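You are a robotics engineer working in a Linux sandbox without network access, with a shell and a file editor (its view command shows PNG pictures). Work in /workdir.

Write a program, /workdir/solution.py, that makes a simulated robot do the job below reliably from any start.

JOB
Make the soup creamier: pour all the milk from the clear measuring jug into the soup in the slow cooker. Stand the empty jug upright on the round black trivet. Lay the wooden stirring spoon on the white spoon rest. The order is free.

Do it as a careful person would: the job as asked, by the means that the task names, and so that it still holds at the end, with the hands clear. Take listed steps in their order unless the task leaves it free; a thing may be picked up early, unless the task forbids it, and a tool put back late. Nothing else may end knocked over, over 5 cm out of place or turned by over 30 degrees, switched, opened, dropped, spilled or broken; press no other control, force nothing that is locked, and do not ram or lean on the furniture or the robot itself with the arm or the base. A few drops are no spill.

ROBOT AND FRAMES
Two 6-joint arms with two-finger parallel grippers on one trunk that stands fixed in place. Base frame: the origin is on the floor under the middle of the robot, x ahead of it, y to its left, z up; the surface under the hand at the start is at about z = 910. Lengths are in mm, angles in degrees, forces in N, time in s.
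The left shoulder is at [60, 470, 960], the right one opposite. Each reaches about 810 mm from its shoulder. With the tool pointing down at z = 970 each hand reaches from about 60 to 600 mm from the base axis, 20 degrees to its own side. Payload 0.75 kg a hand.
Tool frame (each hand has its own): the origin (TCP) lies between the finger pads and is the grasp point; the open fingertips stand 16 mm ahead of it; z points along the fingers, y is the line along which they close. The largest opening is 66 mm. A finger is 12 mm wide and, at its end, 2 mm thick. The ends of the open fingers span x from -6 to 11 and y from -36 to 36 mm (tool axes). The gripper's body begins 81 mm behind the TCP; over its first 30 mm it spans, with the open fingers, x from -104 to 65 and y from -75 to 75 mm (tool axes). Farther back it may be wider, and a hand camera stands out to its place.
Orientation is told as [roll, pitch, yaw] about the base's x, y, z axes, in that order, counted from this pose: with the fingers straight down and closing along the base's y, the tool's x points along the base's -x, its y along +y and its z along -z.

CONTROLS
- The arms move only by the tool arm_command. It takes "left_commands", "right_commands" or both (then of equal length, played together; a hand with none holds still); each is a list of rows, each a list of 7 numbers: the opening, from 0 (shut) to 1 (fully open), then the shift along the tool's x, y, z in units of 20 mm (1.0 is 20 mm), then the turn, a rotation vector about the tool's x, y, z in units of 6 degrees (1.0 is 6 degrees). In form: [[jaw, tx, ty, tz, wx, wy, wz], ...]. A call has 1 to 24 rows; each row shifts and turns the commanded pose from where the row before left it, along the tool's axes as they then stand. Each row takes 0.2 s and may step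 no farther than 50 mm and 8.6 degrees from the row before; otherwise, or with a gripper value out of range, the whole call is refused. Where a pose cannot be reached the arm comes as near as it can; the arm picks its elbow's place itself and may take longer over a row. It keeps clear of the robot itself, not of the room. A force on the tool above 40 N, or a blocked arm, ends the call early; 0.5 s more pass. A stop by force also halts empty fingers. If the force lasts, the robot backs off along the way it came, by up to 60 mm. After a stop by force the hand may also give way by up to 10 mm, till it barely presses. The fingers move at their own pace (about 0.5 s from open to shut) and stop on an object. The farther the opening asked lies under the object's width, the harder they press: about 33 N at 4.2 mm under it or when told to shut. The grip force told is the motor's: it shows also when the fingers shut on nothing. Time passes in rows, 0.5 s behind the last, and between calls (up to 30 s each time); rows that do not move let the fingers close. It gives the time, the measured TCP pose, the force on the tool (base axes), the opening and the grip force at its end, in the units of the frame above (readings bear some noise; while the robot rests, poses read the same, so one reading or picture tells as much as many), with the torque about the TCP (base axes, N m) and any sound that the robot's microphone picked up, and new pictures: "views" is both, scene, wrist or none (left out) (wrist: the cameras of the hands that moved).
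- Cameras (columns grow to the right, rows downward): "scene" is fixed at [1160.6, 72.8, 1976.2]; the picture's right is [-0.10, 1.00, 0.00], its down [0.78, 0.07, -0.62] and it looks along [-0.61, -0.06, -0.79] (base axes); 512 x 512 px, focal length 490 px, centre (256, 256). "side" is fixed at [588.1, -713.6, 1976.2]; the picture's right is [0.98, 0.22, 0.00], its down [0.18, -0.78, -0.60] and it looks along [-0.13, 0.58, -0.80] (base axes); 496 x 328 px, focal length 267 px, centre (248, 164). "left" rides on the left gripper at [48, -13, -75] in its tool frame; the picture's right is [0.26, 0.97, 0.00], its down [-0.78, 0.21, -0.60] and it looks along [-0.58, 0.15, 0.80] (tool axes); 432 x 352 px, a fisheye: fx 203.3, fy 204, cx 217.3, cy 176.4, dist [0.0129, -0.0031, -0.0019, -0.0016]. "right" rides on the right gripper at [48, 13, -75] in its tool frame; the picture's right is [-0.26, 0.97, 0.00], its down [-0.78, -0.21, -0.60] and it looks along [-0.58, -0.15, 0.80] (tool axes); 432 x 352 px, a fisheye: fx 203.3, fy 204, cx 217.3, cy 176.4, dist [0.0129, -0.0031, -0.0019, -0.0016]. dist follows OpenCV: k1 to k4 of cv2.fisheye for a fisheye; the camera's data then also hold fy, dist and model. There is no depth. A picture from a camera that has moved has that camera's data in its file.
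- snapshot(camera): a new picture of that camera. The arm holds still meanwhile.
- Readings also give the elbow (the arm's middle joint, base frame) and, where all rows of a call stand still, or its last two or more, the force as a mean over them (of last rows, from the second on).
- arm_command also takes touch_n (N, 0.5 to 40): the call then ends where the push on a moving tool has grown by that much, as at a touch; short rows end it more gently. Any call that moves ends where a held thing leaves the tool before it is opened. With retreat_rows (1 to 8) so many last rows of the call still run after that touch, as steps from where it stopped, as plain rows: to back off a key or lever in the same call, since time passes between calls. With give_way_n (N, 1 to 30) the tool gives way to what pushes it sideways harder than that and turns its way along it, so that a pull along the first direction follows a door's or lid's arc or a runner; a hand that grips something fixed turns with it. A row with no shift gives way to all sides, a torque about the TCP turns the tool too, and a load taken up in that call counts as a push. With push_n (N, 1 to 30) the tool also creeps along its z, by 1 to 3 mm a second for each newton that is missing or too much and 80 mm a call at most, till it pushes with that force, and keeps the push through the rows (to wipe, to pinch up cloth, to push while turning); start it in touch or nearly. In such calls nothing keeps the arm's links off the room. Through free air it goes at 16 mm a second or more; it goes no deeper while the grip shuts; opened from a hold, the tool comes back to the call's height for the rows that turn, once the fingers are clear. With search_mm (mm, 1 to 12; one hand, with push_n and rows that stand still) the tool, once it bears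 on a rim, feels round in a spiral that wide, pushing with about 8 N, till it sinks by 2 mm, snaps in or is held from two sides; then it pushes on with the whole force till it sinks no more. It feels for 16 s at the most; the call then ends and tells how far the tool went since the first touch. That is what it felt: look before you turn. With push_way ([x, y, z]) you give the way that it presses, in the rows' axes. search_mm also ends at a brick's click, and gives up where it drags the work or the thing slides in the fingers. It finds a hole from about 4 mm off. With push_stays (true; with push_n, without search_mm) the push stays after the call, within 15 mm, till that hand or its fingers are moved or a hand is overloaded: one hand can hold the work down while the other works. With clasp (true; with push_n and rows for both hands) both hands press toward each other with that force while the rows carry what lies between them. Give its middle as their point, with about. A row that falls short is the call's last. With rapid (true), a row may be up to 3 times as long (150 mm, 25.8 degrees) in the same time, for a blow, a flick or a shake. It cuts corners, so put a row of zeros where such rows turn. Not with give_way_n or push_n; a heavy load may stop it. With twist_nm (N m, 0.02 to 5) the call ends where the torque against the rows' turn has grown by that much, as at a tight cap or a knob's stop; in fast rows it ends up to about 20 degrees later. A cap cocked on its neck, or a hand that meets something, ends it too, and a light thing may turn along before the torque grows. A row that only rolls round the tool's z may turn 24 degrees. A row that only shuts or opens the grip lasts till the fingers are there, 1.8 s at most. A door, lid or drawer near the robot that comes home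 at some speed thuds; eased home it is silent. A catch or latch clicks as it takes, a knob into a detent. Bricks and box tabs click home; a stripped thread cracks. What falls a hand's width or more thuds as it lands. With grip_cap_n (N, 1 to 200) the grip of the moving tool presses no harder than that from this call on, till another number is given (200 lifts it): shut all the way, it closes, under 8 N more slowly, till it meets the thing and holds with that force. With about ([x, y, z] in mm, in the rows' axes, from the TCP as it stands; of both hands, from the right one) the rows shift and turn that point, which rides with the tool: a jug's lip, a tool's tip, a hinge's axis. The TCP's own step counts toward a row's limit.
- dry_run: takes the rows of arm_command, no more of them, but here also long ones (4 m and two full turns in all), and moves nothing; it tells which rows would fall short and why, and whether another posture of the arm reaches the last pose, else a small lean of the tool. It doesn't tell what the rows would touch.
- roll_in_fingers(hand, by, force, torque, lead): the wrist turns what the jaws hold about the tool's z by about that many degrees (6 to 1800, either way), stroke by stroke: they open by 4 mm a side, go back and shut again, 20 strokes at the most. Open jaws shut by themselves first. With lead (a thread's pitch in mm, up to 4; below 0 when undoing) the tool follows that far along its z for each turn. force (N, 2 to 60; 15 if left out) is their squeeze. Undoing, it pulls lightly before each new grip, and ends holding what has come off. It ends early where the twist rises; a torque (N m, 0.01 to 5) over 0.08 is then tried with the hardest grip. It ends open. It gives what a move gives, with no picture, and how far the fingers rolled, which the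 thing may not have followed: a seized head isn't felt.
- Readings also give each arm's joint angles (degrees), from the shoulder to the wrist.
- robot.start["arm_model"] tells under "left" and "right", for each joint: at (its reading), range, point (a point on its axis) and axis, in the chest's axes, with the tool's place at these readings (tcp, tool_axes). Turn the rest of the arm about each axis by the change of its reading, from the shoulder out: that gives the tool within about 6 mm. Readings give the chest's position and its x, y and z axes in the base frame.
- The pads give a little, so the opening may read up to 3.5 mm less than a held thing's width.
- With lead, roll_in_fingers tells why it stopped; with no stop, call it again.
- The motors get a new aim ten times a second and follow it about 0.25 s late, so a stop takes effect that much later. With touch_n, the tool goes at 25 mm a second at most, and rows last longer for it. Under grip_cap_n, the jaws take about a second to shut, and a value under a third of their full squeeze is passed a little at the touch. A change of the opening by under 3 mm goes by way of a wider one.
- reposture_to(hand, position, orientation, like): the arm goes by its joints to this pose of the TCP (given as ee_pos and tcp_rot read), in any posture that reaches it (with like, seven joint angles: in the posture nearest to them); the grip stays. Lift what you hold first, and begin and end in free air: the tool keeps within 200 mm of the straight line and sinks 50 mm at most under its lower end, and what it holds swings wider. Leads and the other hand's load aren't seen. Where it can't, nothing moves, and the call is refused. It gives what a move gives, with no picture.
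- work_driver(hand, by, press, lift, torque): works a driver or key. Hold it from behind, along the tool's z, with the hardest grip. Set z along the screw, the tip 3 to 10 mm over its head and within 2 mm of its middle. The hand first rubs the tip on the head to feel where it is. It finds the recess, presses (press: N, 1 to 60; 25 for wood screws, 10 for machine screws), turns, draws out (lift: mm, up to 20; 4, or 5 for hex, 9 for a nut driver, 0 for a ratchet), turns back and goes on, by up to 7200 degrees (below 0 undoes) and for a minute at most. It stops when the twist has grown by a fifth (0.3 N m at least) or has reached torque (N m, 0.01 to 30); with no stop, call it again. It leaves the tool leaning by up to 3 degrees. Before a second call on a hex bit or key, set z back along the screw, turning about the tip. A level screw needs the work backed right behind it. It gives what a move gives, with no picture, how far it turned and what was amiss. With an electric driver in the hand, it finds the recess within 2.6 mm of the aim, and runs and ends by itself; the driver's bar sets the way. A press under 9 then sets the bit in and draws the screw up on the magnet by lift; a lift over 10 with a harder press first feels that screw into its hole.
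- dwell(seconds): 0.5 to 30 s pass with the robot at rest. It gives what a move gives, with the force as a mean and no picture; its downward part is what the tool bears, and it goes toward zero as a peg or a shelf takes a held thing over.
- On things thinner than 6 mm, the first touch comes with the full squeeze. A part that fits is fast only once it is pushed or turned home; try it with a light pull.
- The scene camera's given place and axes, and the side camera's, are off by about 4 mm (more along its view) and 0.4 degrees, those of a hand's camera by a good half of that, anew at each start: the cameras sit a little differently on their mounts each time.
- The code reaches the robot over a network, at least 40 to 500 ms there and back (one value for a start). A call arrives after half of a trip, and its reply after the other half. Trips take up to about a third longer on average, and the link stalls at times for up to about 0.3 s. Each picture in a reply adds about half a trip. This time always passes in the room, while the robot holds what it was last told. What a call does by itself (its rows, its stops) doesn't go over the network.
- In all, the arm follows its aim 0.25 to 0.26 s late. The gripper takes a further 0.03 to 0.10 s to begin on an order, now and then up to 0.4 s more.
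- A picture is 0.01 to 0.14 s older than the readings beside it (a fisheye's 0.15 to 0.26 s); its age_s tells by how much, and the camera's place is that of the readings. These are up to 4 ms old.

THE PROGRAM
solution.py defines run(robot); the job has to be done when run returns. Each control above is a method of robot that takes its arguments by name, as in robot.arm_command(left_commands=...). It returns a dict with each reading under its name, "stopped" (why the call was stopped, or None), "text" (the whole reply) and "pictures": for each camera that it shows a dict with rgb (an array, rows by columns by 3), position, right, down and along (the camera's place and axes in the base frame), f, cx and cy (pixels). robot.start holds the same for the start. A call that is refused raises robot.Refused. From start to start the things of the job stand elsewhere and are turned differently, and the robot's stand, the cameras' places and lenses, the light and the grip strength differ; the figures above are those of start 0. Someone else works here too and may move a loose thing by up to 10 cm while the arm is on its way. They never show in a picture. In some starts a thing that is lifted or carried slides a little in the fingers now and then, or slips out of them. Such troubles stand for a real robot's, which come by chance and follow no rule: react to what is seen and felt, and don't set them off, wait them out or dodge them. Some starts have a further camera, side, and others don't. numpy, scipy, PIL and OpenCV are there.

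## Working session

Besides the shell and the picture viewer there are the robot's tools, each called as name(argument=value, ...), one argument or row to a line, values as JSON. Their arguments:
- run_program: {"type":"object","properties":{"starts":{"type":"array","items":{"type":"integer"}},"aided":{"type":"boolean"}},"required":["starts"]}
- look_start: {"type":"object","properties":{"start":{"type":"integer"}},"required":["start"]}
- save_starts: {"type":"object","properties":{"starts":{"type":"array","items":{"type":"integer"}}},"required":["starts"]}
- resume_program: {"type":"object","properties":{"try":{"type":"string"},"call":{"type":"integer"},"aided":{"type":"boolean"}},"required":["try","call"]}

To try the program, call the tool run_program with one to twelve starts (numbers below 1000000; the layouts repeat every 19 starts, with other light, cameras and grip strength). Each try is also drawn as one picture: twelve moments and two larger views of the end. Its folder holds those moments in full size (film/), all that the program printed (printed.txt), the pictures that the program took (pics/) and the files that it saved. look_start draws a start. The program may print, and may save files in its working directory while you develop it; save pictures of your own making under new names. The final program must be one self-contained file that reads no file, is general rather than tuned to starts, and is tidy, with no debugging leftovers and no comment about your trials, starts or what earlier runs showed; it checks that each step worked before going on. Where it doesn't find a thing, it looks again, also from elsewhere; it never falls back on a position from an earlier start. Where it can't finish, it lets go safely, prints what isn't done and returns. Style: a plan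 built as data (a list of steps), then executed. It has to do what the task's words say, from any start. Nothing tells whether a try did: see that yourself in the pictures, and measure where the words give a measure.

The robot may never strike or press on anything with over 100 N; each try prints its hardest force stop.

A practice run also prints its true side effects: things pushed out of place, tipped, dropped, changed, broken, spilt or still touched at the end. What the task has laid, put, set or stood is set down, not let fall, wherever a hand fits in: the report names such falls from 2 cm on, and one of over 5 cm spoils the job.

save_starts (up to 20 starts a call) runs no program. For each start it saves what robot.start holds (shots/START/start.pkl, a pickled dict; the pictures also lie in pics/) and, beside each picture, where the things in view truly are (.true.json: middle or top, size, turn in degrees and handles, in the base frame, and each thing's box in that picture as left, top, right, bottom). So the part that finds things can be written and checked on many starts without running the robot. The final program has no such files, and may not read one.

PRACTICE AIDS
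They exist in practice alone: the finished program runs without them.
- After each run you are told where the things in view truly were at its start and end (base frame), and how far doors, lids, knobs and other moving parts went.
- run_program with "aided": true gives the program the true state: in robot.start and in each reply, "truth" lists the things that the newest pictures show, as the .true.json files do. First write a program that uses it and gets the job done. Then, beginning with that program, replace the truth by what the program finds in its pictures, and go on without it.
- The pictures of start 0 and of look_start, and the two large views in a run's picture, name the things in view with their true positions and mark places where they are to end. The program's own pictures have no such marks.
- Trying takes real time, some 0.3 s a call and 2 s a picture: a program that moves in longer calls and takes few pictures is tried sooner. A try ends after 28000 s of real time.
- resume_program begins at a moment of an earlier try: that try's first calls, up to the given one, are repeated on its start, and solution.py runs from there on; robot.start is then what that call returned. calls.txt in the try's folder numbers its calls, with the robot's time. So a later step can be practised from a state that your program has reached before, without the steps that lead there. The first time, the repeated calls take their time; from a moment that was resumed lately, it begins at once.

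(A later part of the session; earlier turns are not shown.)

run_program(
  starts=[51,52,53,54,55,56,58,59,60,61,63,66],
  aided=true,
)

```text
start 51: the program ran to its end; ended at 275 s after 167 calls; force stops 0; side effects: none; picture: runs/021_start51/film.png
truly, at the start (base frame, mm): measuring jug middle [342.0, 181.0, 983.0], turned -93.0 degrees; stoneware crock middle [600.0, 300.0, 1055.0], turned 76.0 degrees; trivet middle [370.0, -30.0, 920.0], turned 90.0 degrees; wooden spoon middle [349.0, -300.0, 917.0], turned 90.0 degrees; spoon rest middle [468.0, -280.0, 925.0], turned 90.0 degrees; pepper shaker middle [310.0, -530.0, 954.0], turned 130.0 degrees; potato chunk middle [533.0, 361.0, 1093.0], turned 76.0 degrees; potato chunk middle [543.0, 399.0, 1072.0], turned 76.0 degrees; carrot piece middle [524.0, 323.0, 1093.0], turned 76.0 degrees; potato chunk middle [542.0, 361.0, 1072.0], turned 76.0 degrees; beef crumble middle [550.0, 363.0, 1094.0], turned 76.0 degrees; beef chunk middle [547.0, 395.0, 1041.0], turned 76.0 degrees; melting cheese piece middle [576.0, 398.0, 1097.0], turned 76.0 degrees; potato chunk middle [539.0, 325.0, 1072.0], turned 76.0 degrees; carrot piece middle [553.0, 335.0, 1094.0], turned 76.0 degrees; potato chunk middle [547.0, 313.0, 1094.0], turned 76.0 degrees
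truly, at the end (base frame, mm): measuring jug middle [362.0, -28.0, 1001.0], turned -176.0 degrees; stoneware crock middle [600.0, 300.0, 1055.0], turned 76.0 degrees; trivet middle [370.0, -30.0, 920.0], turned 90.0 degrees; wooden spoon middle [470.0, -291.0, 932.0], turned 91.0 degrees; spoon rest middle [468.0, -281.0, 925.0], turned 91.0 degrees; pepper shaker middle [310.0, -530.0, 954.0], turned 130.0 degrees; potato chunk middle [532.0, 361.0, 1093.0], turned 76.0 degrees; potato chunk middle [543.0, 399.0, 1072.0], turned 76.0 degrees; carrot piece middle [524.0, 323.0, 1093.0], turned 76.0 degrees; potato chunk middle [542.0, 361.0, 1072.0], turned 76.0 degrees; beef crumble middle [549.0, 363.0, 1094.0], turned 75.0 degrees; beef chunk middle [547.0, 395.0, 1041.0], turned 76.0 degrees; melting cheese piece middle [576.0, 398.0, 1097.0], turned 76.0 degrees; potato chunk middle [539.0, 325.0, 1072.0], turned 76.0 degrees; carrot piece middle [553.0, 335.0, 1094.0], turned 76.0 degrees; carrot piece middle [561.0, 349.0, 1088.0], turned 63.0 degrees
truly, parts that move: left lid clip turns from 90 (shut) to 16 (open) degrees: 16 at the start, 16 to 16 on the way, 16 at the end
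Done: lay the spoon on the spoon rest.
Done: pour the milk into the soup and stand the jug on the trivet.

start 52: the program ran to its end; ended at 277 s after 170 calls; force stops 0; side effects: none; picture: runs/021_start52/film.png
truly, at the start (base frame, mm): measuring jug middle [379.0, 200.0, 983.0], turned 77.0 degrees; stoneware crock middle [650.0, 300.0, 1055.0], turned 76.0 degrees; trivet middle [420.0, -30.0, 920.0], turned 90.0 degrees; wooden spoon middle [379.0, -306.0, 916.0], turned -87.0 degrees; spoon rest middle [518.0, -280.0, 925.0], turned 90.0 degrees; pepper shaker middle [360.0, -530.0, 954.0], turned 130.0 degrees; carrot piece middle [590.0, 401.0, 1094.0], turned 76.0 degrees; potato chunk middle [583.0, 361.0, 1093.0], turned 76.0 degrees; potato chunk middle [593.0, 399.0, 1072.0], turned 76.0 degrees; carrot piece middle [574.0, 323.0, 1093.0], turned 76.0 degrees; potato chunk middle [592.0, 361.0, 1072.0], turned 76.0 degrees; beef crumble middle [600.0, 363.0, 1094.0], turned 76.0 degrees; beef chunk middle [597.0, 395.0, 1041.0], turned 76.0 degrees; potato chunk middle [589.0, 325.0, 1072.0], turned 76.0 degrees; carrot piece middle [603.0, 335.0, 1094.0], turned 76.0 degrees; melting cheese piece middle [626.0, 398.0, 1097.0], turned 76.0 degrees
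truly, at the end (base frame, mm): measuring jug middle [422.0, -16.0, 1001.0], turned 64.0 degrees; stoneware crock middle [650.0, 300.0, 1055.0], turned 76.0 degrees; trivet middle [420.0, -30.0, 920.0], turned 90.0 degrees; wooden spoon middle [521.0, -292.0, 932.0], turned 92.0 degrees; spoon rest middle [518.0, -280.0, 925.0], turned 91.0 degrees; pepper shaker middle [360.0, -530.0, 954.0], turned 130.0 degrees; carrot piece middle [590.0, 401.0, 1094.0], turned 76.0 degrees; potato chunk middle [583.0, 361.0, 1093.0], turned 76.0 degrees; potato chunk middle [593.0, 399.0, 1072.0], turned 76.0 degrees; carrot piece middle [574.0, 323.0, 1093.0], turned 76.0 degrees; potato chunk middle [592.0, 361.0, 1072.0], turned 76.0 degrees; beef crumble middle [600.0, 363.0, 1094.0], turned 76.0 degrees; beef chunk middle [597.0, 395.0, 1041.0], turned 76.0 degrees; potato chunk middle [589.0, 325.0, 1072.0], turned 76.0 degrees; carrot piece middle [603.0, 335.0, 1094.0], turned 76.0 degrees; melting cheese piece middle [626.0, 398.0, 1097.0], turned 76.0 degrees
truly, parts that move: left lid clip turns from 90 (shut) to 16 (open) degrees: 16 at the start, 16 to 16 on the way, 16 at the end; right lid clip turns from 90 (shut) to 16 (open) degrees: 16 at the start, 16 to 16 on the way, 16 at the end
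Done: lay the spoon on the spoon rest.
Done: pour the milk into the soup and stand the jug on the trivet.

start 53: the program ran to its end; ended at 259 s after 168 calls; force stops 0; side effects: none; picture: runs/021_start53/film.png
truly, at the start (base frame, mm): measuring jug middle [369.0, 184.0, 983.0], turned -103.0 degrees; stoneware crock middle [650.0, 300.0, 1055.0], turned 76.0 degrees; trivet middle [420.0, -30.0, 920.0], turned 90.0 degrees; wooden spoon middle [399.0, -300.0, 917.0], turned 90.0 degrees; spoon rest middle [527.0, -319.0, 925.0], turned 101.0 degrees; pepper shaker middle [360.0, -530.0, 954.0], turned 130.0 degrees; carrot piece middle [590.0, 401.0, 1094.0], turned 76.0 degrees; potato chunk middle [583.0, 361.0, 1093.0], turned 76.0 degrees; potato chunk middle [593.0, 399.0, 1072.0], turned 76.0 degrees; carrot piece middle [574.0, 323.0, 1093.0], turned 76.0 degrees; potato chunk middle [592.0, 361.0, 1072.0], turned 76.0 degrees; beef crumble middle [600.0, 363.0, 1094.0], turned 76.0 degrees; beef chunk middle [597.0, 395.0, 1041.0], turned 76.0 degrees; potato chunk middle [591.0, 361.0, 1040.0], turned 76.0 degrees; potato chunk middle [589.0, 325.0, 1072.0], turned 76.0 degrees; carrot piece middle [603.0, 335.0, 1094.0], turned 76.0 degrees
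truly, at the end (base frame, mm): measuring jug middle [409.0, -32.0, 1001.0], turned -174.0 degrees; stoneware crock middle [650.0, 300.0, 1055.0], turned 76.0 degrees; trivet middle [420.0, -30.0, 920.0], turned 90.0 degrees; wooden spoon middle [531.0, -335.0, 932.0], turned 101.0 degrees; spoon rest middle [527.0, -319.0, 925.0], turned 100.0 degrees; pepper shaker middle [360.0, -530.0, 954.0], turned 130.0 degrees; carrot piece middle [590.0, 401.0, 1094.0], turned 76.0 degrees; potato chunk middle [583.0, 361.0, 1093.0], turned 76.0 degrees; potato chunk middle [593.0, 399.0, 1072.0], turned 76.0 degrees; carrot piece middle [574.0, 323.0, 1093.0], turned 76.0 degrees; potato chunk middle [592.0, 361.0, 1072.0], turned 76.0 degrees; beef crumble middle [600.0, 363.0, 1094.0], turned 76.0 degrees; beef chunk middle [597.0, 395.0, 1041.0], turned 76.0 degrees; potato chunk middle [591.0, 361.0, 1040.0], turned 76.0 degrees; potato chunk middle [589.0, 325.0, 1072.0], turned 76.0 degrees; carrot piece middle [603.0, 335.0, 1094.0], turned 76.0 degrees
truly, parts that move: left lid clip turns from 90 (shut) to 16 (open) degrees: 16 at the start, 16 to 16 on the way, 16 at the end
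Done: lay the spoon on the spoon rest.
Done: pour the milk into the soup and stand the jug on the trivet.

start 54: the program ran to its end; ended at 260 s after 152 calls; force stops 0; side effects: none; picture: runs/021_start54/film.png
truly, at the start (base frame, mm): measuring jug middle [330.0, 215.0, 983.0], turned 90.0 degrees; stoneware crock middle [600.0, 300.0, 1055.0], turned 76.0 degrees; trivet middle [370.0, -30.0, 920.0], turned 90.0 degrees; wooden spoon middle [313.0, -299.0, 916.0], turned 87.0 degrees; spoon rest middle [468.0, -280.0, 925.0], turned 90.0 degrees; pepper shaker middle [310.0, -530.0, 954.0], turned 130.0 degrees; potato chunk middle [533.0, 361.0, 1093.0], turned 76.0 degrees; potato chunk middle [543.0, 399.0, 1072.0], turned 76.0 degrees; carrot piece middle [524.0, 323.0, 1093.0], turned 76.0 degrees; potato chunk middle [542.0, 361.0, 1072.0], turned 76.0 degrees; beef crumble middle [550.0, 363.0, 1094.0], turned 76.0 degrees; melting cheese piece middle [576.0, 398.0, 1097.0], turned 76.0 degrees; potato chunk middle [539.0, 325.0, 1072.0], turned 76.0 degrees; carrot piece middle [553.0, 335.0, 1094.0], turned 76.0 degrees; potato chunk middle [547.0, 313.0, 1094.0], turned 76.0 degrees; beef chunk middle [538.0, 326.0, 1044.0], turned 76.0 degrees
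truly, at the end (base frame, mm): measuring jug middle [404.0, -30.0, 1001.0], turned 68.0 degrees; stoneware crock middle [600.0, 300.0, 1055.0], turned 76.0 degrees; trivet middle [370.0, -30.0, 920.0], turned 90.0 degrees; wooden spoon middle [465.0, -300.0, 932.0], turned 90.0 degrees; spoon rest middle [464.0, -281.0, 925.0], turned 90.0 degrees; pepper shaker middle [310.0, -530.0, 954.0], turned 130.0 degrees; potato chunk middle [533.0, 361.0, 1093.0], turned 76.0 degrees; potato chunk middle [543.0, 399.0, 1072.0], turned 76.0 degrees; carrot piece middle [524.0, 323.0, 1093.0], turned 76.0 degrees; potato chunk middle [542.0, 361.0, 1072.0], turned 76.0 degrees; beef crumble middle [550.0, 363.0, 1094.0], turned 76.0 degrees; melting cheese piece middle [576.0, 398.0, 1097.0], turned 76.0 degrees; potato chunk middle [539.0, 325.0, 1072.0], turned 76.0 degrees; carrot piece middle [553.0, 335.0, 1094.0], turned 76.0 degrees; potato chunk middle [546.0, 313.0, 1094.0], turned 76.0 degrees; beef chunk middle [538.0, 326.0, 1044.0], turned 76.0 degrees
truly, parts that move: left lid clip turns from 90 (shut) to 16 (open) degrees: 16 at the start, 16 to 16 on the way, 16 at the end; right lid clip turns from 90 (shut) to 16 (open) degrees: 16 at the start, 16 to 16 on the way, 16 at the end
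Done: lay the spoon on the spoon rest.
Done: pour the milk into the soup and stand the jug on the trivet.

start 55: the program ran to its end; ended at 219 s after 159 calls; force stops 0; side effects: none; picture: runs/021_start55/film.png
truly, at the start (base frame, mm): measuring jug middle [380.0, 165.0, 983.0], turned 90.0 degrees; stoneware crock middle [650.0, 250.0, 1055.0], turned 76.0 degrees; trivet middle [420.0, -80.0, 920.0], turned 90.0 degrees; wooden spoon middle [341.0, -368.0, 916.0], turned -92.0 degrees; spoon rest middle [520.0, -344.0, 925.0], turned -78.0 degrees; pepper shaker middle [360.0, -580.0, 954.0], turned 130.0 degrees; carrot piece middle [590.0, 351.0, 1094.0], turned 76.0 degrees; potato chunk middle [583.0, 311.0, 1093.0], turned 76.0 degrees; potato chunk middle [593.0, 349.0, 1072.0], turned 76.0 degrees; potato chunk middle [592.0, 311.0, 1072.0], turned 76.0 degrees; beef crumble middle [600.0, 313.0, 1094.0], turned 76.0 degrees; potato chunk middle [591.0, 311.0, 1040.0], turned 76.0 degrees; melting cheese piece middle [626.0, 348.0, 1097.0], turned 76.0 degrees; potato chunk middle [589.0, 275.0, 1072.0], turned 76.0 degrees; carrot piece middle [603.0, 285.0, 1094.0], turned 76.0 degrees; slow cooker cord middle [348.0, 345.0, 822.0]
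truly, at the end (base frame, mm): measuring jug middle [424.0, -69.0, 1001.0], turned 64.0 degrees; stoneware crock middle [650.0, 250.0, 1055.0], turned 76.0 degrees; trivet middle [420.0, -80.0, 920.0], turned 90.0 degrees; wooden spoon middle [517.0, -328.0, 931.0], turned -77.0 degrees; spoon rest middle [519.0, -344.0, 925.0], turned -78.0 degrees; pepper shaker middle [360.0, -580.0, 954.0], turned 130.0 degrees; carrot piece middle [590.0, 351.0, 1094.0], turned 76.0 degrees; potato chunk middle [583.0, 311.0, 1093.0], turned 76.0 degrees; potato chunk middle [593.0, 349.0, 1072.0], turned 76.0 degrees; potato chunk middle [592.0, 311.0, 1072.0], turned 76.0 degrees; beef crumble middle [600.0, 313.0, 1094.0], turned 76.0 degrees; potato chunk middle [591.0, 311.0, 1040.0], turned 76.0 degrees; potato chunk middle [589.0, 275.0, 1072.0], turned 76.0 degrees; carrot piece middle [603.0, 285.0, 1094.0], turned 76.0 degrees; slow cooker cord middle [348.0, 345.0, 822.0]; potato chunk middle [596.0, 263.0, 1094.0], turned 76.0 degrees
truly, parts that move: left lid clip turns from 90 (shut) to 16 (open) degrees: 16 at the start, 16 to 16 on the way, 16 at the end; right lid clip turns from 90 (shut) to 16 (open) degrees: 16 at the start, 16 to 16 on the way, 16 at the end
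Done: lay the spoon on the spoon rest.
Done: pour the milk into the soup and stand the jug on the trivet.

start 56: the program ran to its end; ended at 551 s after 333 calls; force stops 0; side effects: wooden spoon was dropped, not set down; picture: runs/021_start56/film.png
truly, at the start (base frame, mm): measuring jug middle [330.0, 215.0, 983.0], turned 90.0 degrees; stoneware crock middle [600.0, 300.0, 1055.0], turned 76.0 degrees; trivet middle [370.0, -30.0, 920.0], turned 90.0 degrees; wooden spoon middle [364.0, -313.0, 917.0], turned -93.0 degrees; spoon rest middle [468.0, -280.0, 925.0], turned 90.0 degrees; pepper shaker middle [310.0, -530.0, 954.0], turned 130.0 degrees; carrot piece middle [540.0, 401.0, 1094.0], turned 76.0 degrees; potato chunk middle [533.0, 361.0, 1093.0], turned 76.0 degrees; potato chunk middle [543.0, 399.0, 1072.0], turned 76.0 degrees; potato chunk middle [542.0, 361.0, 1072.0], turned 76.0 degrees; beef crumble middle [550.0, 363.0, 1094.0], turned 76.0 degrees; potato chunk middle [541.0, 361.0, 1040.0], turned 76.0 degrees; melting cheese piece middle [576.0, 398.0, 1097.0], turned 76.0 degrees; potato chunk middle [539.0, 325.0, 1072.0], turned 76.0 degrees; carrot piece middle [553.0, 335.0, 1094.0], turned 76.0 degrees; potato chunk middle [547.0, 313.0, 1094.0], turned 76.0 degrees
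truly, at the end (base frame, mm): measuring jug middle [379.0, -16.0, 1001.0], turned 63.0 degrees; stoneware crock middle [600.0, 300.0, 1055.0], turned 76.0 degrees; trivet middle [370.0, -30.0, 920.0], turned 90.0 degrees; wooden spoon middle [454.0, -301.0, 931.0], turned 79.0 degrees; spoon rest middle [460.0, -284.0, 925.0], turned 78.0 degrees; pepper shaker middle [310.0, -530.0, 954.0], turned 130.0 degrees; carrot piece middle [540.0, 401.0, 1094.0], turned 76.0 degrees; potato chunk middle [533.0, 361.0, 1093.0], turned 76.0 degrees; potato chunk middle [543.0, 399.0, 1072.0], turned 76.0 degrees; potato chunk middle [542.0, 361.0, 1072.0], turned 76.0 degrees; beef crumble middle [550.0, 363.0, 1094.0], turned 76.0 degrees; potato chunk middle [541.0, 361.0, 1040.0], turned 76.0 degrees; melting cheese piece middle [576.0, 398.0, 1097.0], turned 76.0 degrees; potato chunk middle [539.0, 325.0, 1072.0], turned 76.0 degrees; carrot piece middle [553.0, 335.0, 1094.0], turned 76.0 degrees; potato chunk middle [546.0, 313.0, 1094.0], turned 76.0 degrees
truly, parts that move: left lid clip turns from 90 (shut) to 16 (open) degrees: 16 at the start, 16 to 16 on the way, 16 at the end; right lid clip turns from 90 (shut) to 16 (open) degrees: 16 at the start, 16 to 16 on the way, 16 at the end
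   SOUND heard: thud
lay spoon: the wooden spoon slipped out of the right hand
uncover rest: the wooden spoon slipped out of the right hand
Done: lay the spoon on the spoon rest.
Done: pour the milk into the soup and stand the jug on the trivet.

start 58: the program ran to its end; ended at 299 s after 173 calls; force stops 0; side effects: none; picture: runs/021_start58/film.png
truly, at the start (base frame, mm): measuring jug middle [430.0, 215.0, 983.0], turned 90.0 degrees; stoneware crock middle [700.0, 300.0, 1055.0], turned 76.0 degrees; trivet middle [470.0, -30.0, 920.0], turned 90.0 degrees; wooden spoon middle [449.0, -300.0, 917.0], turned 90.0 degrees; spoon rest middle [595.0, -327.0, 925.0], turned -89.0 degrees; pepper shaker middle [410.0, -530.0, 954.0], turned 130.0 degrees; carrot piece middle [640.0, 401.0, 1094.0], turned 76.0 degrees; potato chunk middle [633.0, 361.0, 1093.0], turned 76.0 degrees; slow cooker cord middle [398.0, 395.0, 822.0]; carrot piece middle [624.0, 323.0, 1093.0], turned 76.0 degrees; potato chunk middle [643.0, 399.0, 1072.0], turned 76.0 degrees; potato chunk middle [642.0, 361.0, 1072.0], turned 76.0 degrees; beef crumble middle [650.0, 363.0, 1094.0], turned 76.0 degrees; beef chunk middle [647.0, 395.0, 1041.0], turned 76.0 degrees; potato chunk middle [641.0, 361.0, 1040.0], turned 76.0 degrees; striped soup bowl middle [525.0, -675.0, 934.0], turned 90.0 degrees
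truly, at the end (base frame, mm): measuring jug middle [471.0, -25.0, 1002.0], turned 66.0 degrees; stoneware crock middle [700.0, 300.0, 1055.0], turned 76.0 degrees; trivet middle [470.0, -30.0, 920.0], turned 90.0 degrees; wooden spoon middle [592.0, -316.0, 933.0], turned -89.0 degrees; spoon rest middle [592.0, -327.0, 925.0], turned -86.0 degrees; pepper shaker middle [410.0, -530.0, 954.0], turned 130.0 degrees; carrot piece middle [640.0, 401.0, 1094.0], turned 76.0 degrees; potato chunk middle [633.0, 361.0, 1093.0], turned 76.0 degrees; slow cooker cord middle [398.0, 395.0, 822.0]; carrot piece middle [624.0, 323.0, 1093.0], turned 76.0 degrees; potato chunk middle [643.0, 399.0, 1072.0], turned 76.0 degrees; potato chunk middle [642.0, 361.0, 1072.0], turned 76.0 degrees; beef crumble middle [650.0, 363.0, 1094.0], turned 76.0 degrees; beef chunk middle [647.0, 395.0, 1041.0], turned 76.0 degrees; striped soup bowl middle [525.0, -675.0, 934.0], turned 90.0 degrees; potato chunk middle [641.0, 361.0, 1040.0], turned 76.0 degrees
truly, parts that move: left lid clip turns from 90 (shut) to 16 (open) degrees: 16 at the start, 16 to 16 on the way, 16 at the end
Done: lay the spoon on the spoon rest.
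Done: pour the milk into the soup and stand the jug on the trivet.

start 59: the program ran to its end; ended at 256 s after 180 calls; force stops 0; side effects: none; picture: runs/021_start59/film.png
truly, at the start (base frame, mm): measuring jug middle [380.0, 165.0, 983.0], turned 90.0 degrees; stoneware crock middle [650.0, 250.0, 1055.0], turned 76.0 degrees; trivet middle [420.0, -80.0, 920.0], turned 90.0 degrees; wooden spoon middle [399.0, -350.0, 917.0], turned 90.0 degrees; spoon rest middle [508.0, -420.0, 925.0], turned -98.0 degrees; pepper shaker middle [360.0, -580.0, 954.0], turned 130.0 degrees; potato chunk middle [583.0, 311.0, 1093.0], turned 76.0 degrees; potato chunk middle [593.0, 349.0, 1072.0], turned 76.0 degrees; potato chunk middle [592.0, 311.0, 1072.0], turned 76.0 degrees; carrot piece middle [574.0, 273.0, 1093.0], turned 76.0 degrees; beef crumble middle [600.0, 313.0, 1094.0], turned 76.0 degrees; melting cheese piece middle [626.0, 348.0, 1097.0], turned 76.0 degrees; potato chunk middle [589.0, 275.0, 1072.0], turned 76.0 degrees; carrot piece middle [603.0, 285.0, 1094.0], turned 76.0 degrees; slow cooker cord middle [348.0, 345.0, 822.0]; potato chunk middle [630.0, 338.0, 1071.0], turned 76.0 degrees
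truly, at the end (base frame, mm): measuring jug middle [427.0, -71.0, 1001.0], turned 64.0 degrees; stoneware crock middle [650.0, 250.0, 1055.0], turned 76.0 degrees; trivet middle [420.0, -80.0, 920.0], turned 90.0 degrees; wooden spoon middle [511.0, -403.0, 932.0], turned -98.0 degrees; spoon rest middle [509.0, -421.0, 925.0], turned -100.0 degrees; pepper shaker middle [360.0, -580.0, 954.0], turned 130.0 degrees; potato chunk middle [583.0, 311.0, 1093.0], turned 76.0 degrees; potato chunk middle [593.0, 349.0, 1072.0], turned 76.0 degrees; potato chunk middle [592.0, 311.0, 1072.0], turned 76.0 degrees; carrot piece middle [574.0, 273.0, 1093.0], turned 76.0 degrees; beef crumble middle [600.0, 313.0, 1094.0], turned 76.0 degrees; melting cheese piece middle [626.0, 348.0, 1097.0], turned 76.0 degrees; slow cooker cord middle [348.0, 345.0, 822.0]; potato chunk middle [589.0, 275.0, 1072.0], turned 76.0 degrees; carrot piece middle [603.0, 285.0, 1094.0], turned 76.0 degrees; potato chunk middle [630.0, 338.0, 1071.0], turned 76.0 degrees
truly, parts that move: left lid clip turns from 90 (shut) to 16 (open) degrees: 16 at the start, 16 to 16 on the way, 16 at the end; right lid clip turns from 90 (shut) to 16 (open) degrees: 16 at the start, 16 to 16 on the way, 16 at the end
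Done: lay the spoon on the spoon rest.
Done: pour the milk into the soup and stand the jug on the trivet.

start 60: the program ran to its end; ended at 227 s after 172 calls; force stops 0; side effects: none; picture: runs/021_start60/film.png
truly, at the start (base frame, mm): measuring jug middle [330.0, 215.0, 983.0], turned 90.0 degrees; stoneware crock middle [600.0, 300.0, 1055.0], turned 76.0 degrees; trivet middle [370.0, -30.0, 920.0], turned 90.0 degrees; wooden spoon middle [349.0, -300.0, 917.0], turned 90.0 degrees; spoon rest middle [484.0, -317.0, 925.0], turned -90.0 degrees; pepper shaker middle [310.0, -530.0, 954.0], turned 130.0 degrees; carrot piece middle [540.0, 401.0, 1094.0], turned 76.0 degrees; potato chunk middle [533.0, 361.0, 1093.0], turned 76.0 degrees; potato chunk middle [543.0, 399.0, 1072.0], turned 76.0 degrees; carrot piece middle [524.0, 323.0, 1093.0], turned 76.0 degrees; potato chunk middle [542.0, 361.0, 1072.0], turned 76.0 degrees; beef crumble middle [550.0, 363.0, 1094.0], turned 76.0 degrees; beef chunk middle [547.0, 395.0, 1041.0], turned 76.0 degrees; potato chunk middle [541.0, 361.0, 1040.0], turned 76.0 degrees; melting cheese piece middle [576.0, 398.0, 1097.0], turned 76.0 degrees; potato chunk middle [539.0, 325.0, 1072.0], turned 76.0 degrees
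truly, at the end (base frame, mm): measuring jug middle [377.0, -17.0, 1001.0], turned 64.0 degrees; stoneware crock middle [600.0, 300.0, 1055.0], turned 76.0 degrees; trivet middle [370.0, -30.0, 920.0], turned 90.0 degrees; wooden spoon middle [483.0, -297.0, 932.0], turned -90.0 degrees; spoon rest middle [483.0, -317.0, 925.0], turned -90.0 degrees; pepper shaker middle [310.0, -530.0, 954.0], turned 130.0 degrees; carrot piece middle [540.0, 401.0, 1094.0], turned 76.0 degrees; potato chunk middle [533.0, 361.0, 1093.0], turned 76.0 degrees; potato chunk middle [543.0, 399.0, 1072.0], turned 76.0 degrees; carrot piece middle [524.0, 323.0, 1093.0], turned 76.0 degrees; potato chunk middle [542.0, 361.0, 1072.0], turned 76.0 degrees; beef crumble middle [550.0, 363.0, 1094.0], turned 76.0 degrees; beef chunk middle [547.0, 395.0, 1041.0], turned 76.0 degrees; potato chunk middle [541.0, 361.0, 1040.0], turned 76.0 degrees; melting cheese piece middle [576.0, 398.0, 1097.0], turned 76.0 degrees; potato chunk middle [539.0, 325.0, 1072.0], turned 76.0 degrees
truly, parts that move: left lid clip turns from 90 (shut) to 16 (open) degrees: 16 at the start, 16 to 16 on the way, 16 at the end; right lid clip turns from 90 (shut) to 16 (open) degrees: 16 at the start, 16 to 16 on the way, 16 at the end
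Done: lay the spoon on the spoon rest.
Done: pour the milk into the soup and stand the jug on the trivet.

start 61: the program ran to its end; ended at 253 s after 174 calls; force stops 0; side effects: none; picture: runs/021_start61/film.png
truly, at the start (base frame, mm): measuring jug middle [369.0, 124.0, 983.0], turned -98.0 degrees; stoneware crock middle [650.0, 250.0, 1055.0], turned 76.0 degrees; trivet middle [420.0, -80.0, 920.0], turned 90.0 degrees; wooden spoon middle [399.0, -350.0, 917.0], turned 90.0 degrees; spoon rest middle [507.0, -350.0, 925.0], turned -94.0 degrees; pepper shaker middle [360.0, -580.0, 954.0], turned 130.0 degrees; carrot piece middle [590.0, 351.0, 1094.0], turned 76.0 degrees; potato chunk middle [583.0, 311.0, 1093.0], turned 76.0 degrees; potato chunk middle [593.0, 349.0, 1072.0], turned 76.0 degrees; potato chunk middle [592.0, 311.0, 1072.0], turned 76.0 degrees; carrot piece middle [574.0, 273.0, 1093.0], turned 76.0 degrees; beef crumble middle [600.0, 313.0, 1094.0], turned 76.0 degrees; potato chunk middle [591.0, 311.0, 1040.0], turned 76.0 degrees; melting cheese piece middle [626.0, 348.0, 1097.0], turned 76.0 degrees; potato chunk middle [589.0, 275.0, 1072.0], turned 76.0 degrees; carrot piece middle [603.0, 285.0, 1094.0], turned 76.0 degrees
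truly, at the end (base frame, mm): measuring jug middle [405.0, -87.0, 1001.0], turned 177.0 degrees; stoneware crock middle [650.0, 250.0, 1055.0], turned 76.0 degrees; trivet middle [420.0, -80.0, 920.0], turned 90.0 degrees; wooden spoon middle [511.0, -338.0, 931.0], turned -94.0 degrees; spoon rest middle [507.0, -350.0, 925.0], turned -94.0 degrees; pepper shaker middle [360.0, -580.0, 954.0], turned 130.0 degrees; carrot piece middle [590.0, 351.0, 1094.0], turned 76.0 degrees; potato chunk middle [583.0, 311.0, 1093.0], turned 76.0 degrees; potato chunk middle [593.0, 349.0, 1072.0], turned 76.0 degrees; potato chunk middle [592.0, 311.0, 1072.0], turned 76.0 degrees; carrot piece middle [574.0, 273.0, 1093.0], turned 76.0 degrees; beef crumble middle [600.0, 313.0, 1094.0], turned 76.0 degrees; potato chunk middle [591.0, 311.0, 1040.0], turned 76.0 degrees; melting cheese piece middle [626.0, 348.0, 1097.0], turned 76.0 degrees; potato chunk middle [589.0, 275.0, 1072.0], turned 76.0 degrees; carrot piece middle [603.0, 285.0, 1094.0], turned 76.0 degrees
truly, parts that move: left lid clip turns from 90 (shut) to 16 (open) degrees: 16 at the start, 16 to 16 on the way, 16 at the end
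Done: lay the spoon on the spoon rest.
Done: pour the milk into the soup and stand the jug on the trivet.

start 63: the program ran to its end; ended at 494 s after 376 calls; force stops 0; side effects: none; picture: runs/021_start63/film.png
truly, at the start (base frame, mm): measuring jug middle [380.0, 115.0, 983.0], turned 90.0 degrees; stoneware crock middle [650.0, 200.0, 1055.0], turned 76.0 degrees; trivet middle [420.0, -130.0, 920.0], turned 90.0 degrees; wooden spoon middle [399.0, -400.0, 917.0], turned 90.0 degrees; spoon rest middle [521.0, -486.0, 925.0], turned -94.0 degrees; pepper shaker middle [360.0, -630.0, 954.0], turned 130.0 degrees; carrot piece middle [590.0, 301.0, 1094.0], turned 76.0 degrees; potato chunk middle [593.0, 299.0, 1072.0], turned 76.0 degrees; potato chunk middle [583.0, 261.0, 1093.0], turned 76.0 degrees; beef chunk middle [597.0, 295.0, 1041.0], turned 76.0 degrees; potato chunk middle [592.0, 261.0, 1072.0], turned 76.0 degrees; beef crumble middle [600.0, 263.0, 1094.0], turned 76.0 degrees; melting cheese piece middle [626.0, 298.0, 1097.0], turned 76.0 degrees; carrot piece middle [574.0, 223.0, 1093.0], turned 76.0 degrees; potato chunk middle [591.0, 261.0, 1040.0], turned 76.0 degrees; slow cooker cord middle [348.0, 295.0, 822.0]
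truly, at the end (base frame, mm): measuring jug middle [423.0, -117.0, 1001.0], turned 59.0 degrees; stoneware crock middle [650.0, 200.0, 1055.0], turned 76.0 degrees; trivet middle [420.0, -130.0, 920.0], turned 90.0 degrees; wooden spoon middle [529.0, -457.0, 931.0], turned -97.0 degrees; spoon rest middle [523.0, -485.0, 925.0], turned -96.0 degrees; pepper shaker middle [360.0, -630.0, 954.0], turned 130.0 degrees; carrot piece middle [590.0, 301.0, 1094.0], turned 76.0 degrees; potato chunk middle [593.0, 299.0, 1072.0], turned 76.0 degrees; potato chunk middle [583.0, 261.0, 1093.0], turned 76.0 degrees; beef chunk middle [597.0, 295.0, 1041.0], turned 76.0 degrees; potato chunk middle [592.0, 261.0, 1072.0], turned 76.0 degrees; beef crumble middle [600.0, 263.0, 1094.0], turned 76.0 degrees; melting cheese piece middle [626.0, 298.0, 1097.0], turned 76.0 degrees; carrot piece middle [574.0, 223.0, 1093.0], turned 76.0 degrees; potato chunk middle [591.0, 261.0, 1040.0], turned 76.0 degrees; slow cooker cord middle [348.0, 295.0, 822.0]
truly, parts that move: left lid clip turns from 90 (shut) to 16 (open) degrees: 16 at the start, 16 to 16 on the way, 16 at the end; right lid clip turns from 90 (shut) to 16 (open) degrees: 16 at the start, 16 to 16 on the way, 16 at the end
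lay spoon: the wooden spoon slipped out of the right hand
stand jug: the left arm did not get there: out of reach
Done: lay the spoon on the spoon rest.
Done: pour the milk into the soup and stand the jug on the trivet.

start 66: the program ran to its end; ended at 246 s after 168 calls; force stops 0; side effects: none; picture: runs/021_start66/film.png
truly, at the start (base frame, mm): measuring jug middle [380.0, 215.0, 983.0], turned 90.0 degrees; stoneware crock middle [650.0, 300.0, 1055.0], turned 76.0 degrees; trivet middle [420.0, -30.0, 920.0], turned 90.0 degrees; wooden spoon middle [349.0, -322.0, 916.0], turned -91.0 degrees; spoon rest middle [517.0, -318.0, 925.0], turned 81.0 degrees; pepper shaker middle [360.0, -530.0, 954.0], turned 130.0 degrees; carrot piece middle [590.0, 401.0, 1094.0], turned 76.0 degrees; potato chunk middle [583.0, 361.0, 1093.0], turned 76.0 degrees; potato chunk middle [593.0, 399.0, 1072.0], turned 76.0 degrees; carrot piece middle [574.0, 323.0, 1093.0], turned 76.0 degrees; potato chunk middle [592.0, 361.0, 1072.0], turned 76.0 degrees; beef crumble middle [600.0, 363.0, 1094.0], turned 76.0 degrees; potato chunk middle [591.0, 361.0, 1040.0], turned 76.0 degrees; potato chunk middle [589.0, 325.0, 1072.0], turned 76.0 degrees; carrot piece middle [603.0, 335.0, 1094.0], turned 76.0 degrees; melting cheese piece middle [626.0, 398.0, 1097.0], turned 76.0 degrees
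truly, at the end (base frame, mm): measuring jug middle [425.0, -22.0, 1001.0], turned 69.0 degrees; stoneware crock middle [650.0, 300.0, 1055.0], turned 76.0 degrees; trivet middle [420.0, -30.0, 920.0], turned 90.0 degrees; wooden spoon middle [515.0, -333.0, 932.0], turned 82.0 degrees; spoon rest middle [517.0, -318.0, 925.0], turned 81.0 degrees; pepper shaker middle [360.0, -530.0, 954.0], turned 130.0 degrees; carrot piece middle [590.0, 401.0, 1094.0], turned 76.0 degrees; potato chunk middle [583.0, 361.0, 1093.0], turned 76.0 degrees; potato chunk middle [593.0, 399.0, 1072.0], turned 76.0 degrees; carrot piece middle [574.0, 323.0, 1093.0], turned 76.0 degrees; potato chunk middle [592.0, 361.0, 1072.0], turned 76.0 degrees; beef crumble middle [600.0, 363.0, 1094.0], turned 76.0 degrees; potato chunk middle [591.0, 361.0, 1040.0], turned 76.0 degrees; potato chunk middle [589.0, 325.0, 1072.0], turned 76.0 degrees; carrot piece middle [603.0, 335.0, 1094.0], turned 76.0 degrees; melting cheese piece middle [626.0, 398.0, 1097.0], turned 76.0 degrees
truly, parts that move: left lid clip turns from 90 (shut) to 16 (open) degrees: 16 at the start, 16 to 16 on the way, 16 at the end; right lid clip turns from 90 (shut) to 16 (open) degrees: 16 at the start, 16 to 16 on the way, 16 at the end
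Done: lay the spoon on the spoon rest.
Done: pour the milk into the soup and stand the jug on the trivet.
```

```bash
cd /workdir; awk '/== pick_up_spoon/{f=1} /== find_crock/{f=0} f' runs/021_start56/log.txt | grep -vE " lower t|scene search|side search" | cut -c1-300 | sed -E 's/ q \[[^]]*\]//; s/ err \[[^]]*\]//; s/  +/ /g' | head -70
```

```text
== pick_up_spoon
 right move t 35 [ 279.9 -308. 1145.6] F [7.1, 8.2, 9.6] tw 0.03 gf 0.1 w 66.1 
 #10 right track wooden spoon [ 356.2 -312.5 906.8 -96.4 -4.3 5.5] merit 0.95 fit 0.95 shown 1.00 col 0.89 true [ 364. -313. 917.] yaw -93.0 tilt 1 z [910.0, 923.0]
 right move t 41 [ 348. -382.6 1045.8] F [-8.2, -1.2, -2.9] tw 0.05 gf 0.1 w 42.1 
 #11 right track wooden spoon [ 360.8 -306.9 916. -94.3 -1.4 -1.9] merit 0.94 fit 0.94 shown 1.00 col 0.85 true [ 364. -313. 917.] yaw -93.0 tilt 1 z [910.0, 923.0]
 right move t 46 [ 357.9 -341.7 973.4] F [1.4, 1.1, 6.5] tw -0.01 gf 0.2 w 42.1 
 #12 right track wooden spoon [ 363.2 -308.4 912.3 -94.8 -0.9 -2.9] merit 0.92 fit 0.92 shown 0.82 col 0.79 true [ 364. -313. 917.] yaw -93.0 tilt 1 z [910.0, 923.0]
 #13 right track wooden spoon [ 364.8 -308.6 912.8 -94.9 -0.4 -0.2] merit 0.93 fit 0.93 shown 0.79 col 0.79 true [ 364. -313. 917.] yaw -93.0 tilt 1 z [910.0, 923.0]
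 right grasped t 72 [ 363.7 -343.6 928.5] F [-5.8, -3.2, 0.2] tw -0.02 gf 29.0 w 22.4 true [ 366. -313. 917.] yaw -93.0 tilt 1 z [910.0, 924.0] 
 right move t 75 [ 363.7 -343.1 1037.6] F [0.2, 0.3, -9.8] tw 0.02 gf 29.0 w 22.4 true [ 366. -313. 1025.] yaw -94.0 tilt 3 z [1015.0, 1035.0] 
== lay_spoon
 SOUND heard: thud
 right move t 82 [ 377.6 -335.7 1046.9] F [12.0, 5.3, 5.7] tw 0.03 gf 21.6 w 0.0 stopped in row 6 (right hand): the held thing left the tool; the commanded pose is now the measured one 
lay spoon: the wooden spoon slipped out of the right hand
== draw_back
 right move t 87 [ 372.4 -338.5 1141.5] F [-13.1, -5.9, -11.7] tw 0.05 gf 0.1 w 36.1 
 right move t 90 [ 301.7 -470.8 1158.2] F [12.1, -0.1, 9.7] tw -0.05 gf 0.0 w 65.9 
== uncover_rest
 right move t 96 [ 329. -325.7 1152.5] F [-1.3, -2.8, 2.8] tw -0.03 gf 0.1 w 65.9 
 #18 right track wooden spoon [ 412.7 -335.2 898.4 -99.5 1.7 -2. ] merit 0.62 fit 0.62 shown 1.00 col 0.61 true [ 429. -328. 927.] yaw -105.0 tilt 6 z [904.0, 951.0]
 #18 right search wooden spoon [ 422.1 -323.3 918.8 -108.7 -0.3 1.6] merit 0.90 fit 0.90 shown 1.00 col 0.91 true [ 429. -328. 927.] yaw -105.0 tilt 6 z [904.0, 951.0]
 #21 right track wooden spoon [ 413. -335.5 898.3 -99.4 1.8 -2.4] merit 0.61 fit 0.61 shown 1.00 col 0.61 true [ 429. -328. 927.] yaw -105.0 tilt 6 z [904.0, 951.0]
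 #21 right search wooden spoon [ 422. -322.8 919.7 -108.7 -0.2 1.7] merit 0.90 fit 0.90 shown 1.00 col 0.91 true [ 429. -328. 927.] yaw -105.0 tilt 6 z [904.0, 951.0]
 right move t 110 [ 393.9 -390.6 1061.2] F [-12.2, -1.6, -7.2] tw 0.03 gf 0.0 w 41.9 
 #22 right track wooden spoon [ 426.4 -321.4 927.1 -105.9 2.8 -2.3] merit 0.94 fit 0.94 shown 1.00 col 0.84 true [ 429. -328. 927.] yaw -105.0 tilt 6 z [904.0, 951.0]
 right move t 115 [ 412.8 -361.3 986.9] F [3.0, 0.2, 6.8] tw 0.01 gf 0.1 w 41.9 
 #23 right track wooden spoon [ 429.2 -323.1 926. -106.4 3. -3. ] merit 0.93 fit 0.93 shown 0.81 col 0.77 true [ 429. -328. 927.] yaw -105.0 tilt 6 z [904.0, 951.0]
 #24 right track wooden spoon [ 428.9 -326.7 922.8 -106.4 2.3 1.4] merit 0.86 fit 0.86 shown 0.78 col 0.72 true [ 428. -329. 927.] yaw -104.0 tilt 5 z [905.0, 948.0]
 right grasped t 145 [ 424.1 -356. 936.7] F [-5.2, -2.8, 1.6] tw -0.04 gf 29.0 w 22.1 true [ 431. -330. 928.] yaw -104.0 tilt 11 z [902.0, 954.0] 
 right move t 148 [ 423.5 -355.3 1006.4] F [5.2, 2.6, 6.0] tw 0.07 gf 23.1 w 0.0 stopped in row 11 (right hand): the held thing left the tool; the commanded pose is now the measured one 
uncover rest: the wooden spoon slipped out of the right hand
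== draw_back
 right move t 153 [ 424.7 -355.3 1093.1] F [-13.7, -4.8, -10.6] tw -0.05 gf 0.0 w 36.1 
 right move t 156 [ 303.4 -469.4 1154.9] F [12.1, 0.0, 9.2] tw -0.07 gf 0.1 w 66.2 
== uncover_rest
 right move t 163 [ 330.2 -328.1 1147. ] F [-0.7, -1.8, 3.8] tw -0.01 gf 0.1 w 66.2 
 #27 right track wooden spoon [ 414.8 -339.9 892.7 -99.7 0.7 0.2] merit 0.60 fit 0.60 shown 1.00 col 0.62 true [ 428. -331. 928.] yaw -103.0 tilt 11 z [902.0, 955.0]
 #27 right search wooden spoon [ 420. -322.4 923.7 -107.5 -1.4 0.8] merit 0.87 fit 0.87 shown 1.00 col 0.91 true [ 428. -331. 928.] yaw -103.0 tilt 11 z [902.0, 955.0]
 #30 right track wooden spoon [ 415.2 -339.1 893.9 -100.3 0.5 0.9] merit 0.57 fit 0.57 shown 1.00 col 0.63 true [ 428. -331. 928.] yaw -103.0 tilt 11 z [902.0, 955.0]
 #30 right search wooden spoon [ 419.7 -324.7 922.7 -106.5 -0.8 -1.9] merit 0.86 fit 0.86 shown 1.00 col 0.91 true [ 428. -331. 928.] yaw -103.0 tilt 11 z [902.0, 955.0]
 right move t 176 [ 396.1 -392. 1058.3] F [-13.6, -2.4, -7.9] tw 0.02 gf 0.1 w 42.0 
 #31 right track wooden spoon [ 425.8 -323.9 928.2 -104.4 2.2 -3.1] merit 0.91 fit 0.91 shown 1.00 col 0.87 true [ 428. -331. 928.] yaw -103.0 tilt 11 z [902.0, 955.0]
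 right move t 181 [ 415.2 -361.2 982.2] F [3.5, -0.3, 6.5] tw -0.07 gf 0.1 w 42.0 
 #32 right track wooden spoon [ 428.3 -325.7 926.4 -104.9 2. -5.6] merit 0.91 fit 0.91 shown 0.81 col 0.78 true [ 428. -331. 928.] yaw -103.0 tilt 11 z [902.0, 955.0]
 #33 right track wooden spoon [ 431.2 -326.8 924.2 -105.1 3. -2.9] merit 0.87 fit 0.87 shown 0.79 col 0.68 true [ 429. -330. 927.] yaw -103.0 tilt 8 z [903.0, 951.0]
 right grasped t 211 [ 424.4 -359.6 932.6] F [-1.9, -0.8, 7.7] tw -0.01 gf 29.5 w 18.9 true [ 431. -332. 932.] yaw -104.0 tilt 28 z [899.0, 965.0] 
 right move t 214 [ 422.3 -359.1 1032.6] F [0.3, 0.7, -9.2] tw -0.01 gf 28.8 w 18.5 true [ 429. -332. 1030.] yaw -104.0 tilt 30 z [1001.0, 1058.0] 
 right move t 220 [ 352.8 -348.4 964.4] F [2.1, 0.5, 7.3] tw -0.02 gf 29.1 w 18.5 true [ 356. -320. 962.] yaw -95.0 tilt 32 z [928.0, 996.0] 
 right released t 236 [ 352. -348.6 928. ] F [1.8, -0.4, 3.0] tw 0.04 gf 0.1 w 27.8 
 true [ 356. -320. 924.] yaw -95.0 tilt 35 z [896.0, 952.0]
 true [ 358. -321. 917.] yaw -95.0 tilt 1 z [910.0, 923.0]
 right move t 241 [ 351.7 -348.9 1035.5] F [0.9, 1.0, -9.6] tw 0.03 gf 0.0 w 28.2 
== measure_rest
 right move t 248 [ 371.4 -276.3 1139.8] F [-9.9, -9.5, -11.4] tw -0.05 gf 0.0 w 28.2 
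 #37 right track spoon rest [ 455.1 -285.9 892.3 74. -5.9 0.2] merit 0.82 fit 0.82 shown 1.00 col 0.98 true [ 459. -284. 925.] yaw 78.0 tilt 11 z [902.0, 948.0]
 right move t 255 [ 462.3 -248.8 1044.3] F [-9.5, -4.5, -2.5] tw -0.06 gf 0.1 w 66.1 
 #38 right track spoon rest [ 453.4 -278.9 905.1 77.6 0.3 -0.2] merit 0.87 fit 0.87 shown 1.00 col 0.94 true [ 459. -284. 925.] yaw 78.0 tilt 11 z [902.0, 948.0]
 right move t 260 [ 454.8 -274.6 959.5] F [18.9, 9.5, 2.5] tw 0.01 gf 0.1 w 66.1 
 #39 right track spoon rest [ 456.2 -279. 904.7 77. 0.9 -0.5] merit 0.88 fit 0.88 shown 0.80 col 0.91 true [ 459. -284. 925.] yaw 78.0 tilt 11 z [902.0, 948.0]
 right move t 266 [ 375.3 -275. 1091.8] F [0.4, -0.9, -9.3] tw -0.06 gf 0.0 w 66.1 
== pick_up_spoon
 right move t 278 [ 266.4 -317.8 1144.6] F [7.4, 7.9, 9.5] tw 0.07 gf 0.2 w 66.1 
 #44 right track wooden spoon [ 345.4 -320.7 907.6 -97.7 -4.5 6.8] merit 0.94 fit 0.94 shown 1.00 col 0.89 true [ 354. -321. 917.] yaw -94.0 tilt 2 z [910.0, 924.0]
 right move t 283 [ 333.6 -390.5 1045.9] F [-5.4, -0.7, 0.6] tw 0.02 gf 0.0 w 42.0 
 #45 right track wooden spoon [ 350.5 -315.4 916.4 -95.3 -1.4 -1.7] merit 0.97 fit 0.97 shown 1.00 col 0.84 true [ 354. -321. 917.] yaw -94.0 tilt 2 z [910.0, 924.0]
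 right move t 291 [ 345.9 -352.5 972.7] F [2.4, -0.6, 6.3] tw -0.00 gf 0.0 w 42.0 
 #46 right track wooden spoon [ 352.6 -317.4 913.7 -95.9 -1.4 -2. ] merit 0.95 fit 0.95 shown 0.81 col 0.79 true [ 354. -321. 917.] yaw -94.0 tilt 2 z [910.0, 924.0]
 #47 right track wooden spoon [ 354.4 -317.7 913.2 -96. -0.7 1.1] merit 0.95 fit 0.95 shown 0.79 col 0.79 true [ 354. -321. 917.] yaw -94.0 tilt 2 z [910.0, 924.0]
 right grasped t 318 [ 352.7 -351.8 928.6] F [-5.1, -2.5, 0.8] tw 0.02 gf 28.9 w 22.2 true [ 356. -322. 917.] yaw -94.0 tilt 2 z [909.0, 924.0] 
 right move t 322 [ 351.7 -351.5 1035.7] F [0.7, 0.7, -9.5] tw -0.01 gf 29.0 w 22.2 true [ 355. -322. 1023.] yaw -95.0 tilt 4 z [1012.0, 1034.0] 
```

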